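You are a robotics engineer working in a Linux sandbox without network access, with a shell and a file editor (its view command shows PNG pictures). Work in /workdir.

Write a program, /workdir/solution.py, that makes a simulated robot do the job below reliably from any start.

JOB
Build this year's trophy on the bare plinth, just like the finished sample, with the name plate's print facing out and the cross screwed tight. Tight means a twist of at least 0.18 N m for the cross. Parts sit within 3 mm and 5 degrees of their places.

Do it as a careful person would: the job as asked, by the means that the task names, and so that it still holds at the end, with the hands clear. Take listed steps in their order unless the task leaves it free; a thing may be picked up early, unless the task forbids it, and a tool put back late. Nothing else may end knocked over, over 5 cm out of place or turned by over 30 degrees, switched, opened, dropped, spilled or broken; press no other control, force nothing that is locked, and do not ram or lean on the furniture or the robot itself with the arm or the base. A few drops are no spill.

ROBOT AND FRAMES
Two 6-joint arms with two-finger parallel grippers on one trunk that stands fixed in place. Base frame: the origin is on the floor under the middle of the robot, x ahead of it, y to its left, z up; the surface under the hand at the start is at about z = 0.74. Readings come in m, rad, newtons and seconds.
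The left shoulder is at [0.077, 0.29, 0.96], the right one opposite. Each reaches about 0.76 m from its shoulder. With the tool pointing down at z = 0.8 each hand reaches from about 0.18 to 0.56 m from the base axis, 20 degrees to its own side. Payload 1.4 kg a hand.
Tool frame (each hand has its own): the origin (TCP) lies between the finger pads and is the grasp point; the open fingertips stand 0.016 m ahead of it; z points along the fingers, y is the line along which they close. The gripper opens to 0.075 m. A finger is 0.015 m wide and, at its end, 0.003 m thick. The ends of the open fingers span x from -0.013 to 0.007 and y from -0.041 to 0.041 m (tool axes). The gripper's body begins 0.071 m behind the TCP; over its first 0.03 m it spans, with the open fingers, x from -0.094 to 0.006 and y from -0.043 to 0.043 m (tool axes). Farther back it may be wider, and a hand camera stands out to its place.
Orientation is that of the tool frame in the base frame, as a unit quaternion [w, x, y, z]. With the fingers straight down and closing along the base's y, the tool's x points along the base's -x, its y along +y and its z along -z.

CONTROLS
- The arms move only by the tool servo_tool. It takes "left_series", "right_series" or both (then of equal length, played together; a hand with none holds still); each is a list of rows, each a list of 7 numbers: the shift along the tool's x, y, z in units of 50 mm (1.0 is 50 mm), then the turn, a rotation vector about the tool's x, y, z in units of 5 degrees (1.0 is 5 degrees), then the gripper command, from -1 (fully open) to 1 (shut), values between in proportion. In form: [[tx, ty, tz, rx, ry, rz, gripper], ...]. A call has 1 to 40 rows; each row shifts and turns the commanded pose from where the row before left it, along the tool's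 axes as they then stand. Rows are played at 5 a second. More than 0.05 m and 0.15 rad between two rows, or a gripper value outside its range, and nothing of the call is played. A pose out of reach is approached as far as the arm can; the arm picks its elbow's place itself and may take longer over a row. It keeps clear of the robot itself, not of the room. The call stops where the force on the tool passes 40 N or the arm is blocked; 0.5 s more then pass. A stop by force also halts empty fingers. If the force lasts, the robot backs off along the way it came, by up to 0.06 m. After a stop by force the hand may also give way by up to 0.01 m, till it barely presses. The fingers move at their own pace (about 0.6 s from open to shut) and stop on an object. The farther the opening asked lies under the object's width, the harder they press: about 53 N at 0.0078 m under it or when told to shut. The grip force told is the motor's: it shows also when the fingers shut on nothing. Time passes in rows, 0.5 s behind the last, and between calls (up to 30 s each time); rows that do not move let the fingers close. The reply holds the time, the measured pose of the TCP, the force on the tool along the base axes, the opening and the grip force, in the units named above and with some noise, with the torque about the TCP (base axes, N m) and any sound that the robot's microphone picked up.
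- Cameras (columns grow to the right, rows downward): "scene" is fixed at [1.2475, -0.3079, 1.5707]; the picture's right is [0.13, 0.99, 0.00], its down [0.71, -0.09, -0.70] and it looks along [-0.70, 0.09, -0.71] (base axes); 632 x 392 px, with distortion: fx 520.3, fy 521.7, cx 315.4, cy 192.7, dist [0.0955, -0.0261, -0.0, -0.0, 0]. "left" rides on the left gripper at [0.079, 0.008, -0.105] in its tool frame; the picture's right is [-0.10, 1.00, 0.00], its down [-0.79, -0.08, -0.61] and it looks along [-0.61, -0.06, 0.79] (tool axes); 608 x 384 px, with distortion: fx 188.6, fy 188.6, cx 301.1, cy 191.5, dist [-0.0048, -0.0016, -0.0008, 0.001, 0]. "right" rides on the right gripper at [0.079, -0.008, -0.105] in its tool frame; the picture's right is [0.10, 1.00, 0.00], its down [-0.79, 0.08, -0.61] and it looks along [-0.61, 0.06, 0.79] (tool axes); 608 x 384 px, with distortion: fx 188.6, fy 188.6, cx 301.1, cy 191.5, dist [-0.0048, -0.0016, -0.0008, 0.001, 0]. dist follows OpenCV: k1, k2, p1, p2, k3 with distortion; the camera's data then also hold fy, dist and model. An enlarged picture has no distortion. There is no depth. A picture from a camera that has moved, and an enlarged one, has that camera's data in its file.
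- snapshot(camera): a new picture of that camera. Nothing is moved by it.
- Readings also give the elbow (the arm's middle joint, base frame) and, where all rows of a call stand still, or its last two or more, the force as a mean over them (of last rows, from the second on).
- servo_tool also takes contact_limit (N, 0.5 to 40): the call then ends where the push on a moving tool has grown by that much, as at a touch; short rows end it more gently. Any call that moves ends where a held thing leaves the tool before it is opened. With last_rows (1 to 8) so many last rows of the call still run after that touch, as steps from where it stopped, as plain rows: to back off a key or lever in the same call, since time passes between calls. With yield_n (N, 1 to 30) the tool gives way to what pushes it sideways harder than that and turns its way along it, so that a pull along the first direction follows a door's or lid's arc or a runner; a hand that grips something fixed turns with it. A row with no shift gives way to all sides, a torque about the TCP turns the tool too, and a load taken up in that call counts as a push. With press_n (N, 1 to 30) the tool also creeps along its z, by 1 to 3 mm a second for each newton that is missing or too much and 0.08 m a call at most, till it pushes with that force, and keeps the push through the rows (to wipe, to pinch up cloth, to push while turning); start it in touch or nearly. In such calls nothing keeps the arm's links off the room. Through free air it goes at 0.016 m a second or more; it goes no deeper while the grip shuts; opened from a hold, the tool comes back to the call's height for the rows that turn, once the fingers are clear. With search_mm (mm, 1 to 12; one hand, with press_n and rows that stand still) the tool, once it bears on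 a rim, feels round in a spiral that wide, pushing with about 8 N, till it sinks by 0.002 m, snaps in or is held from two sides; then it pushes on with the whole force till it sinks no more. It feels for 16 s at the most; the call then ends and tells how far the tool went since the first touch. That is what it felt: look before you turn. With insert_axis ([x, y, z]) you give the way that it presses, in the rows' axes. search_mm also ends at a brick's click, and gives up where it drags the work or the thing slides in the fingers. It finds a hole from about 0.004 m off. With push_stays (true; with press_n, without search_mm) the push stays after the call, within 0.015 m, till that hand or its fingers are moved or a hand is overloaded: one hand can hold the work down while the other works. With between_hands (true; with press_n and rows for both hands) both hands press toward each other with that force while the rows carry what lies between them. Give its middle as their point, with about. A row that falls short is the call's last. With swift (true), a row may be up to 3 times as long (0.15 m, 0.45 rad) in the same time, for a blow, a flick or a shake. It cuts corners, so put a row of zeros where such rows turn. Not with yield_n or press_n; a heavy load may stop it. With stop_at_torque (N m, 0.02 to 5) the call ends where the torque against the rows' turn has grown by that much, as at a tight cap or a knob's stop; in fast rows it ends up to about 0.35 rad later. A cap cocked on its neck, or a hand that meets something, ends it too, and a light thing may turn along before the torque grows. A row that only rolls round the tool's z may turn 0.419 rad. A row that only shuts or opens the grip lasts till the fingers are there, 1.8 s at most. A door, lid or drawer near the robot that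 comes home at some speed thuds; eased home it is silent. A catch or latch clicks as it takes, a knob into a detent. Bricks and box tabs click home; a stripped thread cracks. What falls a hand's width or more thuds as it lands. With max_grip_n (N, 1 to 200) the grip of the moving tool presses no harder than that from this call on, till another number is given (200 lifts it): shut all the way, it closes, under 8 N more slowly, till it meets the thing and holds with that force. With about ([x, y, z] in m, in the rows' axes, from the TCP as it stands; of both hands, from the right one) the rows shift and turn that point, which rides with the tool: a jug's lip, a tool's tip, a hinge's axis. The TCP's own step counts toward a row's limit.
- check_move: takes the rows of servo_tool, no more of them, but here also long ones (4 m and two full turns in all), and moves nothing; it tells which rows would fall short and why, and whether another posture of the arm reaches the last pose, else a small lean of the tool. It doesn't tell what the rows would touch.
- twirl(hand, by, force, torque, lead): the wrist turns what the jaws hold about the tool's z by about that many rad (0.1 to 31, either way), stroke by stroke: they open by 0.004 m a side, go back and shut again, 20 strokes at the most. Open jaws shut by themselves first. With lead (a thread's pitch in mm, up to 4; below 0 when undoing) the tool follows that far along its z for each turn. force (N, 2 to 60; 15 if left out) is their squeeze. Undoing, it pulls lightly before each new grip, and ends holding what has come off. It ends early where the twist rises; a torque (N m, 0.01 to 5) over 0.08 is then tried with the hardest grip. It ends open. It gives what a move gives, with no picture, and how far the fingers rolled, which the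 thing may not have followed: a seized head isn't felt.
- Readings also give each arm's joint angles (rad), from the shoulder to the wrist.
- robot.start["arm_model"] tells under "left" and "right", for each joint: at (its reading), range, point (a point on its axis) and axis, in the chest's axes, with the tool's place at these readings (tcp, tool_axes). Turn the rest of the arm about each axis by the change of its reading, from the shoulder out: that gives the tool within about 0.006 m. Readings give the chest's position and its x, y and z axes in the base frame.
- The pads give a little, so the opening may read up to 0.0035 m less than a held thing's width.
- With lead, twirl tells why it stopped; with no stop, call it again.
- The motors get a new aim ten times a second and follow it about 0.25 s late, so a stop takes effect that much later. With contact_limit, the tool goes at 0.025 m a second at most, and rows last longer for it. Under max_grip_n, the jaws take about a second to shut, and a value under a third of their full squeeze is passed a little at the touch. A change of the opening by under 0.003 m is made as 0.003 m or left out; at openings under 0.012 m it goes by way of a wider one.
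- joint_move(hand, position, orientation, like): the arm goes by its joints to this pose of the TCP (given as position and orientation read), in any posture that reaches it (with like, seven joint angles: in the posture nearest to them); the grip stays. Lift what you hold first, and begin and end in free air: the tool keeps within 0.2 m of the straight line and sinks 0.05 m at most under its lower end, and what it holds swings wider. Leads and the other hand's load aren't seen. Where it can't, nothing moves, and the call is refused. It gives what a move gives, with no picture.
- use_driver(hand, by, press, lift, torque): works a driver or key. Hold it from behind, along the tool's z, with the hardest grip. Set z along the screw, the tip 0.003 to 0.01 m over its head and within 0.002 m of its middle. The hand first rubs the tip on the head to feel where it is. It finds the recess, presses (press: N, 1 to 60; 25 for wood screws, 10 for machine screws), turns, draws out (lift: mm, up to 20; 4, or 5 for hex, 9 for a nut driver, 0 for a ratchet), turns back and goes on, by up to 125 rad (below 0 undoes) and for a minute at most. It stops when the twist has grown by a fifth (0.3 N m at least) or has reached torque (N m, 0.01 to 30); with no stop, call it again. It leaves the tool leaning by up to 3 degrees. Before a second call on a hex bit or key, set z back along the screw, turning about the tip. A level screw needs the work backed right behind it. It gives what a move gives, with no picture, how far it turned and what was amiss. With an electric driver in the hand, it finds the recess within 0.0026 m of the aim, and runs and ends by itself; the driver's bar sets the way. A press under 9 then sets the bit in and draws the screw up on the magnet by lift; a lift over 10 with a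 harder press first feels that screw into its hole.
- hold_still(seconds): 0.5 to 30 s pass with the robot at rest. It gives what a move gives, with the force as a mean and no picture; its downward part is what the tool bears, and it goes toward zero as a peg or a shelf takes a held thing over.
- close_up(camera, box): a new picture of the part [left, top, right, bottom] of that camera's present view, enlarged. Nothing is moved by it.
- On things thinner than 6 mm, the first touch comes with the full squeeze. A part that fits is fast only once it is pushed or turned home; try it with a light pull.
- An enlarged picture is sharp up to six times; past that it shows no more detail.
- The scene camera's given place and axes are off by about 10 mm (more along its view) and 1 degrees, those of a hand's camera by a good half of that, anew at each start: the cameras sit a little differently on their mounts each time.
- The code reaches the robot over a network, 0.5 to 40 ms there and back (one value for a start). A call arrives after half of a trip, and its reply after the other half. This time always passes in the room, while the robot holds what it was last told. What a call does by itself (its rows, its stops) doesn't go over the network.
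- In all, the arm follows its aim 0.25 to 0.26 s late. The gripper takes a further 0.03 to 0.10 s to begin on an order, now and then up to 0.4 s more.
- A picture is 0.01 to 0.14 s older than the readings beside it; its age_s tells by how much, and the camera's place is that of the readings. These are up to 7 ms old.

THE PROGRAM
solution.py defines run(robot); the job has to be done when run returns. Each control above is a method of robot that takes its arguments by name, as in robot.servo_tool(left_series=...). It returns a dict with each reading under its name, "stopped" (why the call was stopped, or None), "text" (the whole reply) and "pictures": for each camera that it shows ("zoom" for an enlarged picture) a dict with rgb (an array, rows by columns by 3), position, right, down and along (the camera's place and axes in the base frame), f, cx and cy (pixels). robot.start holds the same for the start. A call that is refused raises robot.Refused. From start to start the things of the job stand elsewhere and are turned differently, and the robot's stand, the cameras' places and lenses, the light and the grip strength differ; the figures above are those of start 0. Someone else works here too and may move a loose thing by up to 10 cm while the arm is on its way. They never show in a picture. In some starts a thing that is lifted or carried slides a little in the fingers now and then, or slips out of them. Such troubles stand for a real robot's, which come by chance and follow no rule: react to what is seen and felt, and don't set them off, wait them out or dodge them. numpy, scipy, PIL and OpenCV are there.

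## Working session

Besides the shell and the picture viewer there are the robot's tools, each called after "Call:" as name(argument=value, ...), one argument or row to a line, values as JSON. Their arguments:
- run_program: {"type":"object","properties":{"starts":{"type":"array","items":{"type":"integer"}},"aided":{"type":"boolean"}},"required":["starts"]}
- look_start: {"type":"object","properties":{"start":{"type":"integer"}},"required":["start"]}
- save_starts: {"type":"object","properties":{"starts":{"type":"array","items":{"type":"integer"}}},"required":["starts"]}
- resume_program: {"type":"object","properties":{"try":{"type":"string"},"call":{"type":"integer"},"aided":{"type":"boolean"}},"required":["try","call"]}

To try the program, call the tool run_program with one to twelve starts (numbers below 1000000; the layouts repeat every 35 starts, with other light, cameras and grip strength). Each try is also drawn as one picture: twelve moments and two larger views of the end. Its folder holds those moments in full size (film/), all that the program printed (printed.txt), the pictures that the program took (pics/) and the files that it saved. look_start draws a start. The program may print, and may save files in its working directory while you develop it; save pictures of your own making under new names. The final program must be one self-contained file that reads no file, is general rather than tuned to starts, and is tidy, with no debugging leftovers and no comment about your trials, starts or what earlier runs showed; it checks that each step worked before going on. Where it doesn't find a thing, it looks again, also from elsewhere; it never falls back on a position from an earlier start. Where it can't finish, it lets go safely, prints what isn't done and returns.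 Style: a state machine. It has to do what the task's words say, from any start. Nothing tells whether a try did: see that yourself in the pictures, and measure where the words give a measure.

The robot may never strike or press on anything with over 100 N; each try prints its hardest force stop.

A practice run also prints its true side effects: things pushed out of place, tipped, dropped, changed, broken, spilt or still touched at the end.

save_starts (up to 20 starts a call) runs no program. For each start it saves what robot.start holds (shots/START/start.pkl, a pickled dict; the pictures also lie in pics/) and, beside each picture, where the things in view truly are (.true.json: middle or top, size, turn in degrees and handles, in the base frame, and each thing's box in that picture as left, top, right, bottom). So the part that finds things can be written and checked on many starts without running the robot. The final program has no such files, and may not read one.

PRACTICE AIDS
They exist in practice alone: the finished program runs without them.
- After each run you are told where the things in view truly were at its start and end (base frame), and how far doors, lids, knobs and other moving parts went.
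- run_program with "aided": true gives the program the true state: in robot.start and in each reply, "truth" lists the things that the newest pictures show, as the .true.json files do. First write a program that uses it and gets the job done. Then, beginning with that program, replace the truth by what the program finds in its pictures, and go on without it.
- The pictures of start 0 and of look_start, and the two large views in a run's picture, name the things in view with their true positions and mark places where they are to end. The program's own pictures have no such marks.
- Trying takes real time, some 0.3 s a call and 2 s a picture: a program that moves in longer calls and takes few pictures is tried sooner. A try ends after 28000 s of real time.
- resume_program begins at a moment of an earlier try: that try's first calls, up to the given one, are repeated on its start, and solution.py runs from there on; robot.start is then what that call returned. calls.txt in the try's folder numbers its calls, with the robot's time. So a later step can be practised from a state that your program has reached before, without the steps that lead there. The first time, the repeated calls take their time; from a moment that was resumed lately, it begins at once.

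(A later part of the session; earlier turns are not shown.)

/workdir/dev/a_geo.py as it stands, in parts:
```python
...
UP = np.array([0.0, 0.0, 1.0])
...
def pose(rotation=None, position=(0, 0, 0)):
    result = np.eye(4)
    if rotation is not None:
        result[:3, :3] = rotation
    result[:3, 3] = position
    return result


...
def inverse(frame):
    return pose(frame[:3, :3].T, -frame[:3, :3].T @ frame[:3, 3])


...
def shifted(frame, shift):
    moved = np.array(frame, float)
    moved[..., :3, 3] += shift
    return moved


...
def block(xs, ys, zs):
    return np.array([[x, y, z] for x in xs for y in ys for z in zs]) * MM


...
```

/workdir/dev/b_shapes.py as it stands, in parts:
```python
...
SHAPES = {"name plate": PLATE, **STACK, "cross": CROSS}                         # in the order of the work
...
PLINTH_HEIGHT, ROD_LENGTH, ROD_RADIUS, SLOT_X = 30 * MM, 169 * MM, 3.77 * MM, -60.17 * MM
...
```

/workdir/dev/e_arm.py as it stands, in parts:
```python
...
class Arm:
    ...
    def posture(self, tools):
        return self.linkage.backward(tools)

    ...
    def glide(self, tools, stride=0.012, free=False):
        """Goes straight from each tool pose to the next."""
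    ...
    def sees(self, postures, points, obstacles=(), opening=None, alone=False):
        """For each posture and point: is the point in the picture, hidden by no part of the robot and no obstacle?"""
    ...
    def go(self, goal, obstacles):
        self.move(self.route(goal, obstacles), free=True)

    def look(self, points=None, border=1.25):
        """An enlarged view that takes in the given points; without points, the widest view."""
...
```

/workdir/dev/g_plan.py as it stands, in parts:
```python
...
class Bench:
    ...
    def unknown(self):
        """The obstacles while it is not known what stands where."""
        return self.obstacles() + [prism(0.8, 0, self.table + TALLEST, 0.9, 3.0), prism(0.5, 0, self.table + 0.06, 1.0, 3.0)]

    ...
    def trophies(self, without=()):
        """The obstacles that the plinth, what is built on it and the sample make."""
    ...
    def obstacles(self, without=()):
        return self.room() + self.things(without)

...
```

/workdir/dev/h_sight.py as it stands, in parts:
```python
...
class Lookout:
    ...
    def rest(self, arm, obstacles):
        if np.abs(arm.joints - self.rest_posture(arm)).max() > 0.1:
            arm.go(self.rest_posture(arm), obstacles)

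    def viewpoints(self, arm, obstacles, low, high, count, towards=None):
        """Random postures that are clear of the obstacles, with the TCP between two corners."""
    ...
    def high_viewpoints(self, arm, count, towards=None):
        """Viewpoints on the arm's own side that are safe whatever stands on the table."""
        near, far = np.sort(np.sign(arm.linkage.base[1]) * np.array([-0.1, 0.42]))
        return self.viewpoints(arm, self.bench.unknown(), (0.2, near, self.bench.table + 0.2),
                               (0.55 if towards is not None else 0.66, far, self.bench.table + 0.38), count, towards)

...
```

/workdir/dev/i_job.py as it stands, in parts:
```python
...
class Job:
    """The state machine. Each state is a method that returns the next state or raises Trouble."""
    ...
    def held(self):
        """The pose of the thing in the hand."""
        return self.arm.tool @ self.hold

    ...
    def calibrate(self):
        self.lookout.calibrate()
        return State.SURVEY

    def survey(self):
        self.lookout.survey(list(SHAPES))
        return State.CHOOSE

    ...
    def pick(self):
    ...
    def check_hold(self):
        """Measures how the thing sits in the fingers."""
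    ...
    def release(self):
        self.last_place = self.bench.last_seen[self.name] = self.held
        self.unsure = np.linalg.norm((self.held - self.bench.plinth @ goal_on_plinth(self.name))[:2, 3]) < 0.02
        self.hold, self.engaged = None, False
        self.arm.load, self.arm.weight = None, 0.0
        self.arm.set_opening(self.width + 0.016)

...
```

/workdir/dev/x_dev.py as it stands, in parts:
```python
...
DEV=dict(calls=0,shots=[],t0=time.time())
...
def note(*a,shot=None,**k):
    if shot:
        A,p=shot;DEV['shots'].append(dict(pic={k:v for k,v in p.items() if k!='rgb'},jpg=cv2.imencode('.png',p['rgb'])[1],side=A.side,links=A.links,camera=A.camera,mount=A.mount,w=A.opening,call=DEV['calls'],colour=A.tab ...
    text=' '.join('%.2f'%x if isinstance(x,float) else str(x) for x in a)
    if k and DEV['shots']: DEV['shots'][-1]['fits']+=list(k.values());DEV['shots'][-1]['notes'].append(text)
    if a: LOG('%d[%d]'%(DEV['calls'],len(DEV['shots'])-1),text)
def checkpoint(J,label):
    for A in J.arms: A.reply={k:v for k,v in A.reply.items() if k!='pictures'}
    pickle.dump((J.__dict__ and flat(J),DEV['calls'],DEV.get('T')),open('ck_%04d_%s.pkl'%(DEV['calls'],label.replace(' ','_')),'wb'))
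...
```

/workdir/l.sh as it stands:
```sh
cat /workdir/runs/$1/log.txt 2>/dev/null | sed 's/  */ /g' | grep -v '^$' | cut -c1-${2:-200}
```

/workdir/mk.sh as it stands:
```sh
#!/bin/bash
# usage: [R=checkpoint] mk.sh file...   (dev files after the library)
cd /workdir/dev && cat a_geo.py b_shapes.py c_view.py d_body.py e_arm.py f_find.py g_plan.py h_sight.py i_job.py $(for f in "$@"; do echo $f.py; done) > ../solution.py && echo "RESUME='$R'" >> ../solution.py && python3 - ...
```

```bash
cd /workdir; sh l.sh 044_start13 200 | grep -B3 -A16 "== PICK cone" | head -50; echo =====; sh l.sh 044_start13 170 | grep -A70 "== START_CROSS" | head -90
```

```text
232[79] plinth 0.99 [-0.71 -0.03 -2.09 -3.56 -0.3 -1.57]
233[80] measure large ring 0.93 0.93 [-0.5 0. 0.9 4.4 -6.8 -0.9]
233[80] == CHOOSE large ring
233[80] == PICK cone
233[80] pick cone left 45.00 -78.40 1.52 0.04
240[82] measure cone 0.99 0.82 [-0.4 1.1 1.1 0.4 -0. -0. ]
243[83] measure cone 0.00 0.03 [ 0.1 0. 0.4 -0.1 -0.3 0. ]
248[83] settle 5
249[83] closed 0.00 39.96
249[83] TROUBLE the fingers did not close on the cone
249[83] == RECOVER cone
 truth [([0.24, 0.036, 0.753], -59.0, 0), ([0.42, -0.11, 0.84], -90.0, 0)]
256[83] == CHOOSE cone
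264[85] identify [('cone', 0.99), ('stem', 0.27)]
264[85] survey right [ 0.27 -0.18 1.12] 1137.00 9 
264[85] == PICK cone
264[85] pick cone left 45.00 -132.15 2.36 0.04
271[87] measure cone 0.99 0.96 [-2.3 1.6 0.6 1.4 -0.7 0. ]
274[88] measure cone 1.00 0.97 [-0.3 -0.4 -0.1 -0.6 -2. 0.3]
276[88] settle 2
277[88] closed 27.00 39.96
279[88] == ROUTE cone
280[89] measure cone 0.99 0.98 [ 0.4 0.2 0.2 -2.9 4.8 -12. ]
280[89] == THREAD cone
283[90] measure cone 0.96 0.87 [ 0. 0.1 -0. 0.4 -0. -13.2]
283[90] watch 191 True 2.49 [ 0.12 0.28 -0.11] -37.16
286[91] plinth 0.98 [ 0.42 0.32 0.15 -3.99 -7.8 -1.42]
290[93] sight [ 1.4 -4.6] 19.22 tilt [-0.8 1. ] 0.98 0.94 [-0. 0. -0. 3. 2. -2.] 0.98 0.90 [ -1. 0. 1. -13. -0. -11.] 
293[93] settle 3
295[95] sight [ 0.3 -0. ] 6.57 tilt [-0.1 -0.4] 0.98 1.00 [-0. -0. -0. -1. 1. -2.] 0.98 0.96 [ -2. 1. 0. -9. -6. -14.] 
299[97] sight [0.2 0.1] -3.63 tilt [ 0.6 -1.4] 0.97 1.00 [ 0. 0. 0. -1. -3. -1.] 1.00 0.99 [-3. 1. 1. -6. -6. -3.] 
299[97] lower to -123.63 of -143.63
=====
633[194] == START_CROSS cross
636[195] measure cross 0.99 0.92 [ 0. 0.1 -0.1 -10.2 -4. -8.3]
636[195] watch 328 True 2.00 [ 0.24 -0.14 -0.14] 58.04
639[196] plinth 1.00 [ 0.78 0.28 -1.23 1.16 -1.37 0.31]
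643[198] sight [-0.4 0. ] 12.95 tilt [0.4 0.4] 0.95 0.90 [-0. -1. 0. -3. -0. 3.] 0.98 0.94 [ 1. -1. -3. 10. -11. 11.] 
647[198] settle 4
649[200] sight [0.2 0.1] 6.56 tilt [-0. 0.4] 0.93 0.90 [ 0. -0. 0. -3. -1. 3.] 0.94 0.88 [ 1. -0. -3. 15. -23. 10.] 
653[202] sight [-0.7 0.3] 0.25 tilt [-0.5 0.7] 0.85 0.80 [-0. -0. -0. -6. 18. 2.] 0.91 0.91 [ 0. 0. -4. 13. -23. 11.] 
657[204] sight [-0.8 0.3] 0.31 tilt [-0.7 0.8] 0.88 0.87 [-0. -0. -0. -9. 10. 2.] 0.91 0.92 [ 0. -0. -4. 14. -25. 7.] 
662[204] settle 5
664[206] sight [0.6 0.6] 5.84 tilt [-1.7 0.3] 0.92 0.93 [-0. -0. -0. -6. 5. -1.] 0.91 0.87 [ 1. -1. -3. 12. -22. 3.] 
665[206] settle 1
667[208] sight [ 0.3 -0.1] 4.29 tilt [-0.8 0.3] 0.93 0.90 [ 0. -0. 0. -3. -0. 2.] 0.94 0.95 [ 1. -0. -3. 16. -22. 0.] 
671[210] sight [-0.7 0.3] 0.20 tilt [-0.5 0.7] 0.88 0.87 [-0. 0. -0. 2. 5. 2.] 0.92 0.92 [ 1. 0. -4. 17. -24. 8.] 
675[212] sight [-0.7 0.3] 0.16 tilt [-0.5 0.7] 0.89 0.89 [-0. -0. -0. -7. 7. -2.] 0.93 0.93 [ 1. -0. -4. 17. -29. 8.] 
680[212] settle 5
682[214] sight [0.7 0.4] 6.29 tilt [-1.3 0.2] 0.96 0.93 [-0. -0. -0. -5. 3. -2.] 0.96 0.87 [ 1. -1. -3. 15. -24. 4.] 
686[216] sight [-0.2 0.3] -0.14 tilt [-0.6 0.8] 0.91 0.91 [ 0. -0. 0. 5. -2. 6.] 0.94 0.99 [ 1. 0. -4. 16. -22. 7.] 
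690[218] sight [-0.2 0.3] -0.11 tilt [-0.6 0.7] 0.89 0.92 [-0. -0. -0. -6. 7. -1.] 0.90 1.00 [ 1. 0. -4. 16. -21. 8.] 
694[218] settle 4
696[220] sight [0.3 0.4] 5.46 tilt [-1.1 0.3] 0.96 0.90 [-0. 0. -0. -3. 1. -3.] 0.90 0.90 [ 0. -1. -4. 15. -19. 3.] 
700[222] sight [-0.2 0.2] -0.23 tilt [-0.6 0.7] 0.88 0.91 [-0. -0. 0. 0. 4. 0.] 0.93 0.99 [ 1. -0. -4. 15. -25. 8.] 
702[222] TROUBLE the cross did not go on the rod
702[222] == RECOVER cross
 truth [([0.429, -0.112, 0.96], 149.0, 1), ([0.42, -0.11, 0.84], -90.0, 0)]
708[222] == ROUTE cross
709[223] measure cross 0.95 0.93 [ 0.2 0.4 -0.6 -19.1 -5.8 -9.8]
709[223] == START_CROSS cross
714[224] measure cross 0.99 0.93 [ 0. 0. 0. 0.2 -1.5 -2.6]
714[224] watch 300 True 2.17 [ 0.24 -0.19 -0.14] 48.04
717[225] plinth 1.00 [ 1.01 -0.7 -1.33 -1.92 -1. -0.45]
721[227] sight [1.7 0.7] 14.58 tilt [0.3 0.2] 1.00 0.62 [-0. -1. 0. -3. -1. 6.] 0.99 0.87 [ 1. -1. -3. 12. -11. 5.] 
724[227] settle 3
726[229] sight [0.1 0.1] 5.79 tilt [-0.5 0.5] 1.00 0.94 [ 0. -0. 0. -3. -0. 2.] 0.94 0.96 [-0. -0. -4. 18. -3. -0.] 
730[231] sight [-0.3 0.7] 0.33 tilt [-0.3 0.6] 0.94 0.93 [-0. 0. 0. -3. 4. -3.] 0.96 0.97 [-1. 0. -4. 19. -9. 20.] 
734[233] sight [-0.3 0.7] 0.18 tilt [-0.4 0.6] 0.92 0.92 [ -0. -0. 0. -10. 4. -3.] 0.96 0.99 [ 2. 0. -3. 18. -13. 9.] 
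737[233] settle 3
739[235] sight [0.4 0.8] 5.13 tilt [-1. 0.2] 0.97 0.93 [-0. 0. -0. -3. -2. -3.] 0.92 0.96 [ 0. -1. -4. 17. -5. 5.] 
741[235] settle 2
743[237] sight [ 0.4 -0.1] 5.95 tilt [-1. 0.2] 0.98 0.95 [ 0. -0. 0. -3. 1. 3.] 0.99 0.93 [ 1. -0. -3. 18. -5. 4.] 
747[239] sight [-0.4 -0.2] -0.25 tilt [-0.5 0.6] 0.94 0.93 [-0. 0. -0. 2. 3. -0.] 0.95 0.98 [ 2. 0. -4. 22. -11. 2.] 
751[241] sight [-0.4 -0.3] -0.21 tilt [-0.3 0.5] 0.93 0.94 [ -0. -0. -0. -11. 3. -5.] 0.98 0.98 [ 1. -0. -3. 18. -5. 8.] 
758[241] settle 7
760[243] sight [-0. 0.2] 4.09 tilt [-1. 0.1] 0.97 0.93 [ 0. -0. 0. -3. -1. 2.] 0.99 0.99 [ 1. -0. -4. 20. -9. 2.] 
764[245] sight [-0.3 -0.2] -0.43 tilt [-0.5 0.5] 0.94 0.93 [-0. -0. 0. 3. 3. 1.] 0.95 0.99 [ 3. 0. -3. 18. -12. 9.] 
768[247] sight [-0.4 -0.3] -0.55 tilt [-0.4 0.6] 0.98 0.95 [ -0. -0. -0. -14. 2. -4.] 0.96 0.98 [ 0. 0. -4. 20. -8. 6.] 
774[247] settle 6
776[249] sight [0.7 0. ] 5.48 tilt [-1.3 -0.2] 0.97 0.71 [ 0. 0. -0. 2. -0. 2.] 0.99 0.95 [ 1. -0. -4. 16. -13. -1.] 
780[251] sight [-0.4 -0.2] -0.40 tilt [-0.5 0.6] 1.00 0.95 [-0. 0. 0. 3. 3. 5.] 0.93 0.98 [ 2. 0. -3. 20. -12. 10.] 
782[251] TROUBLE the cross did not go on the rod
782[251] == RECOVER cross
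 truth [([0.429, -0.11, 0.964], 137.0, 1), ([0.42, -0.11, 0.84], -90.0, 0)]
788[251] == ROUTE cross
789[252] measure cross 1.00 0.91 [ -0. 0.9 -0.4 -7. -1.7 -21.2]
789[252] == START_CROSS cross
794[253] measure cross 0.95 0.93 [ 0. -0.1 0. 1.3 4.5 14.9]
794[253] watch 316 True 1.96 [ 0.1 -0.22 -0.08] 38.04
797[254] plinth 0.99 [ 0.15 0.25 -0.58 4.42 0.76 6.01]
801[256] sight [0. 0.9] 13.68 tilt [0.7 0.4] 0.99 0.98 [-0. -1. 0. -2. -0. 3.] 0.92 0.97 [ 2. -0. -4. 15. -9. -9.] 
803[256] settle 2
805[258] sight [0. 0.1] 5.93 tilt [-0.8 -0.2] 0.96 0.73 [ 0. -0. 0. -10. -3. 3.] 0.95 1.00 [ 2. 0. -5. 25. -13. -12.] 
809[260] sight [-0.3 -0. ] -1.71 tilt [-0. 0.7] 0.99 0.98 [-0. -0. 0. 1. 5. -3.] 0.89 0.98 [ 3. 1. -5. 28. -8. -11.] 
811[260] first yaw 127.08 0.73
 truth [([0.428, -0.11, 0.958], 126.0, 0), ([0.42, -0.11, 0.84], -90.0, 0)]
 truth [([0.428, -0.11, 0.958], 76.0, 0), ([0.42, -0.11, 0.84], -90.0, 0)]
818[260] == VERIFY cross
819[261] plinth 1.00 [-1.68 -3.33 -2.1 -1.6 1.12 1.36]
820[262] measure cross 0.88 0.92 [ 2.3 1.7 7.6 -1.1 2.6 -9.7]
820[262] == CHOOSE cross
820[262] == TIGHTEN cross
826[263] measure cross 0.90 0.88 [ 1.2 0.6 3. -0.1 1.7 12.8]
830[264] plinth 0.98 [ 1.78 -0.85 3.09 -2.05 -14.14 1.36]
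835[264] pressed [-2.7 -0.62 -4.54] [-0.6 1.2 18.9]
840[265] measure cross 0.93 0.93 [ -0. -0.2 0.1 -5.2 2.5 -15.3]
852[265] stroke 6 -12.99 -98.10 8.70 [0.05 0.07 0.06 0.06 0.04 0. 0. 0. 0. 0. ] 168.09
857[266] measure cross 0.95 0.93 [ 1.7 0.1 0.7 -2.3 2.3 23.2]
864[266] stroke 1 -7.86 -98.49 8.90 [ 0.04 0.06 0.06 0.08 0.11 0. -0.2 -0.2 -0.2 -0.2 ] 167.41
869[267] measure cross 0.88 0.93 [-1.5 -0.6 1.1 4.2 -1.2 -3.4]
876[267] stroke 1 -7.74 -98.33 8.90 [ 0.07 0.08 0.08 0.08 0.11 0. -0.2 -0.2 -0.2 -0.2 ] 166.74
881[268] measure cross 0.91 0.93 [-0.3 0.2 1.1 1.8 -1.2 16.9]
893[268] stroke 6 -8.20 -98.73 8.90 [ 0.06 0.09 0.06 0.06 0.08 -0.2 -0.2 -0.2 -0.2 -0.2 ] 166.47
898[269] measure cross 0.84 0.93 [ 1.6 0.1 1.2 -2. -0.1 -3.5]
910[269] stroke 6 -8.17 -98.36 8.90 [ 0.07 0.06 0.05 0.06 0.07 -0.2 -0.2 -0.2 -0.2 -0.2 ] 166.79
915[270] measure cross 0.91 0.93 [ 0.1 0.1 0.5 -1.9 -1.2 17.3]
922[270] stroke 1 -7.96 -98.33 8.90 [ 0.09 0.07 0.09 0.06 0.11 -0.2 -0.2 -0.2 -0.2 -0.2 ] 165.96
927[271] measure cross 0.88 0.93 [-0.6 -0.1 0.9 2.6 -2.1 32.8]
935[271] stroke 2 -6.86 -98.48 8.90 [ 0.08 0.07 0.09 0.11 0.1 0. -0.2 -0.2 0. 0. ] 165.93
940[272] measure cross 0.88 0.93 [ 0.5 -0.3 0.7 3.5 1.3 -5.7]
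951[272] stroke 5 -7.64 -98.07 8.70 [0.1 0.07 0.06 0.05 0.11 0. 0. 0. 0. 0. ] 165.31
956[273] measure cross 0.88 0.92 [ 0.8 -0.4 0.7 -2.7 -0.5 25.9]
```

```bash
cd /workdir; grep -l "left the tool" runs/*/printed.txt; for r in 042_start5 042_start10 043_start14 044_start18 044_start23; do echo == $r; grep -h "left the tool" runs/$r/printed.txt | head -2 | cut -c1-120; n=$(grep -h "! .*left the tool" runs/$r/printed.txt | head -1 | awk '{print $2}'); sed -n "$((n-6)),$((n+1))p" runs/$r/calls.txt | cut -c1-220; done
```

```text
runs/042_start10/printed.txt
runs/042_start5/printed.txt
runs/043_start14/printed.txt
runs/044_start18/printed.txt
runs/044_start23/printed.txt
== 042_start5
   ! 334 stopped in row 13 (left hand): the held thing left the tool; the commanded pose is now the measured one []
Trouble in THREAD: the left arm was stopped (stopped in row 13 (left hand): the held thing left the tool; the commanded 
328 428.5 s close_up
329 429.9 s servo_tool
330 431.9 s servo_tool
331 434.0 s servo_tool
332 434.8 s servo_tool
333 434.8 s close_up
334 438.5 s servo_tool
335 438.6 s snapshot
== 042_start10
   ! 202 stopped in row 8 (right hand): the held thing left the tool; the commanded pose is now the measured one []
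Trouble in PICK: the right arm was stopped (stopped in row 8 (right hand): the held thing left the tool; the commanded p
196 246.7 s servo_tool
197 247.5 s servo_tool
198 247.5 s close_up
199 249.1 s servo_tool
200 250.3 s servo_tool
201 252.0 s servo_tool
202 254.0 s servo_tool
203 254.1 s snapshot
== 043_start14
   ! 142 stopped in row 8 (right hand): the held thing left the tool; the commanded pose is now the measured one []
round foot the right arm was stopped (stopped in row 8 (right hand): the held thing left the tool; the commanded pose is
136 184.6 s servo_tool
137 185.8 s servo_tool
138 187.7 s servo_tool
139 189.8 s servo_tool
140 190.6 s servo_tool
141 190.6 s close_up
142 193.2 s servo_tool
143 194.8 s servo_tool
== 044_start18
   ! 115 stopped in row 1 (right hand): the held thing left the tool; the commanded pose is now the measured one []
109 146.7 s servo_tool
110 147.4 s servo_tool
111 147.4 s close_up
112 149.0 s servo_tool
113 150.3 s servo_tool
114 152.4 s servo_tool
115 153.2 s servo_tool
116 153.2 s close_up
== 044_start23
   ! 161 stopped in row 8 (right hand): the held thing left the tool; the commanded pose is now the measured one []
Trouble in PICK: the right arm was stopped (stopped in row 8 (right hand): the held thing left the tool; the commanded p
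155 190.3 s servo_tool
156 191.0 s servo_tool
157 191.0 s close_up
158 192.6 s servo_tool
159 193.8 s servo_tool
160 195.5 s servo_tool
161 197.7 s servo_tool
162 197.8 s snapshot
```

```bash
cd /workdir; cat dev/ck.py dev/util.py; ls runs/044_start18 | head -30; ls runs/044_start18/pics | sed -n '1,6p'; grep -c . runs/044_start18/calls.txt; grep -h "closed\|TROUBLE" runs/044_start23/log.txt | head; sh l.sh 044_start25 200 | awk -F'[' '$1>=640 && $1<=665'
```

```text
import sys,glob,time
sys.path[:0]=['/workdir','/workdir/dev']
for f in 'a_geo b_shapes c_view d_body e_arm f_find g_plan h_sight i_job x_truth x_dev'.split(): exec(compile(open('/workdir/dev/%s.py'%f).read(),f,'exec'),globals())
def ck(run,call):
    return restore(sorted(glob.glob('/workdir/runs/%s/ck_%04d*'%(run,call)),key=os.path.getmtime)[-1],None)
def shots(run):
    S=pickle.load(open('/workdir/runs/%s/shots.pkl'%run,'rb'));return S
def view_of(s):
    return View(dict(s['pic'],rgb=cv2.imdecode(s['jpg'],1)),s['camera'],s['colour'])
import sys,pickle,time,glob; sys.path[:0]=['/workdir','/workdir/dev']
def load(g,*fs):
    for f in fs: exec(compile(open(f'/workdir/dev/{f}.py').read(),f,'exec'),g)
import numpy as np, cv2
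np.set_printoptions(precision=4,suppress=True,linewidth=200)
def tile(ims,n,out='v/a.png'):
    ims=list(ims);H=max(i.shape[0] for i in ims);W=max(i.shape[1] for i in ims)
    ims=[cv2.copyMakeBorder(i,0,H-i.shape[0],0,W-i.shape[1],0) for i in ims]
    while len(ims)%n: ims.append(ims[0]*0)
    cv2.imwrite(out,np.vstack([np.hstack(ims[i:i+n]) for i in range(0,len(ims),n)]))
def crop(rgb,u,size=380,label='',flip=True,pad=10,centre=None,r=None):
    c=(u.min(0)+u.max(0))/2 if centre is None else np.array(centre); r=r or np.abs(u-c).max()+pad; s=size/2/r*(-1 if flip else 1)
    im=cv2.warpAffine(np.ascontiguousarray(rgb[:,:,::-1]).astype(np.uint8),np.array([[s,0,size/2-s*c[0]],[0,s,size/2-s*c[1]]]),(size,size),flags=cv2.INTER_CUBIC)
    for a in size/2+s*(u-c): cv2.circle(im,(int(a[0]*8),int(a[1]*8)),5,(0,255,0),-1,cv2.LINE_AA,3)
    cv2.putText(im,label,(4,14),0,.45,(0,255,255));return im
calls.txt
ck_0000_CALIBRATE_None.pkl
ck_0061_SURVEY_None.pkl
ck_0101_CHOOSE_None.pkl
ck_0101_PICK_name_plate.pkl
ck_0115_ROUTE_name_plate.pkl
ck_0121_RECOVER_name_plate.pkl
ck_0129_CHOOSE_name_plate.pkl
ck_0193_RECOVER_name_plate.pkl
ck_0200_VERIFY_name_plate.pkl
ck_0214_RECOVER_name_plate.pkl
ck_0221_CHOOSE_name_plate.pkl
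ck_0284_RECOVER_name_plate.pkl
ck_0291_VERIFY_name_plate.pkl
ck_0299_CHOOSE_name_plate.pkl
ck_0299_PICK_round_foot.pkl
ck_0311_ROUTE_round_foot.pkl
ck_0312_THREAD_round_foot.pkl
ck_0353_VERIFY_round_foot.pkl
ck_0355_CHOOSE_round_foot.pkl
ck_0355_PICK_large_ring.pkl
ck_0370_ROUTE_large_ring.pkl
ck_0371_THREAD_large_ring.pkl
ck_0399_VERIFY_large_ring.pkl
ck_0401_CHOOSE_large_ring.pkl
ck_0401_PICK_cone.pkl
ck_0415_ROUTE_cone.pkl
ck_0416_THREAD_cone.pkl
ck_0451_VERIFY_cone.pkl
ck_0453_CHOOSE_cone.pkl
000_left.json
000_left.png
000_right.json
000_right.png
000_scene.json
000_scene.png
1183
114[42] closed 69.40 70.09
160[56] closed 56.90 58.00
161[56] TROUBLE the right arm was stopped (stopped in row 8 (right hand): the held thing left the tool; the commanded pose is now the measured one)
187[61] closed 56.60 58.00
233[75] closed 44.50 46.00
280[89] closed 28.10 39.98
327[103] closed 33.10 34.03
372[117] closed 19.90 25.92
415[131] closed 22.60 23.96
460[146] closed 34.70 36.03
640[203] measure cross 0.97 0.97 [ 2. -6.9 -3.5 -2.8 -6.6 2.4]
643[204] measure cross 0.88 0.97 [-0.5 -0.4 -0.5 -5.8 2. 3.1]
652[204] settle 9
653[204] closed 29.00 29.72
655[204] == ROUTE cross
656[205] measure cross 0.98 0.97 [ -0.1 1.1 1.2 -19.1 -1.9 5.9]
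656[205] == SET_DOWN cross
656[205] relay [ 0.29 -0.13 0.75] 23.16 -135.79
659[206] measure cross 0.98 0.97 [ 0. -0.3 -0.5 6.1 3. -11.9]
```

```bash
cd /workdir; cat > dev/e27.py <<'E'
STOP_AFTER=5
def peek(J,n): pass
def main(robot):
    J=Job(robot);J.calibrate();B=J.bench;L=J.lookout;L.survey(list(SHAPES));rng=np.random.default_rng(int(B.plinth[0,3]*1e7))
    n=J.name='name plate';J.pick();A=J.arm;J.check_hold();p0=J.held[:3,3]
    u=rng.random()
    if u<.6:
        A.glide([shifted(A.tool,rng.uniform((-.008,-.008,-.02),(.008,.008,.03)))],.004)
    else:
        L.rest(A.other,B.obstacles());A.load=None;DEV['slip']=A.side,rng.uniform(.1,.7),J.width
        try: A.go(A.posture(B.plinth@pose(None,(SLOT_X,0,.04))@inverse(J.hold)),B.obstacles())
        except Trouble as e: print(e)
    J.release();robot.hold_still(seconds=2)
    A.glide([shifted(A.tool,.03*UP)],free=True);L.rest(A,B.obstacles())
    T={t['name']:t for t in robot.snapshot(camera='scene').get('truth',())};t=T.get(n)
    print('DROP u %.2f'%u,'from',p0.round(3),'->',t,T.get('plate holder'));DEV['T'].update(T)
    checkpoint(J,'DROPPED')
    if not t: return
    c=np.array(t['centre'])+[0,0,B.table-.74];pts=c+block((-55,55),(-55,55),(-10,20))
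    for k in range(5):
        ch=L.high_viewpoints(A,3000,c) if k<2 else L.viewpoints(A,B.obstacles(),c+[-.12,-.1,.06],c+[.05,.1,.14],3000,c)
        ch=ch[A.sees(ch,pts,B.trophies()).mean(1)>.9]
        if not len(ch): continue
        A.go(ch[0],B.unknown() if k<2 else B.obstacles());A.look();note('wide');A.look(pts,1.1);note('close',k)
    checkpoint(J,'LOOKED')
E
./mk.sh x_truth x_dev e27
```

```text
(no output)
```

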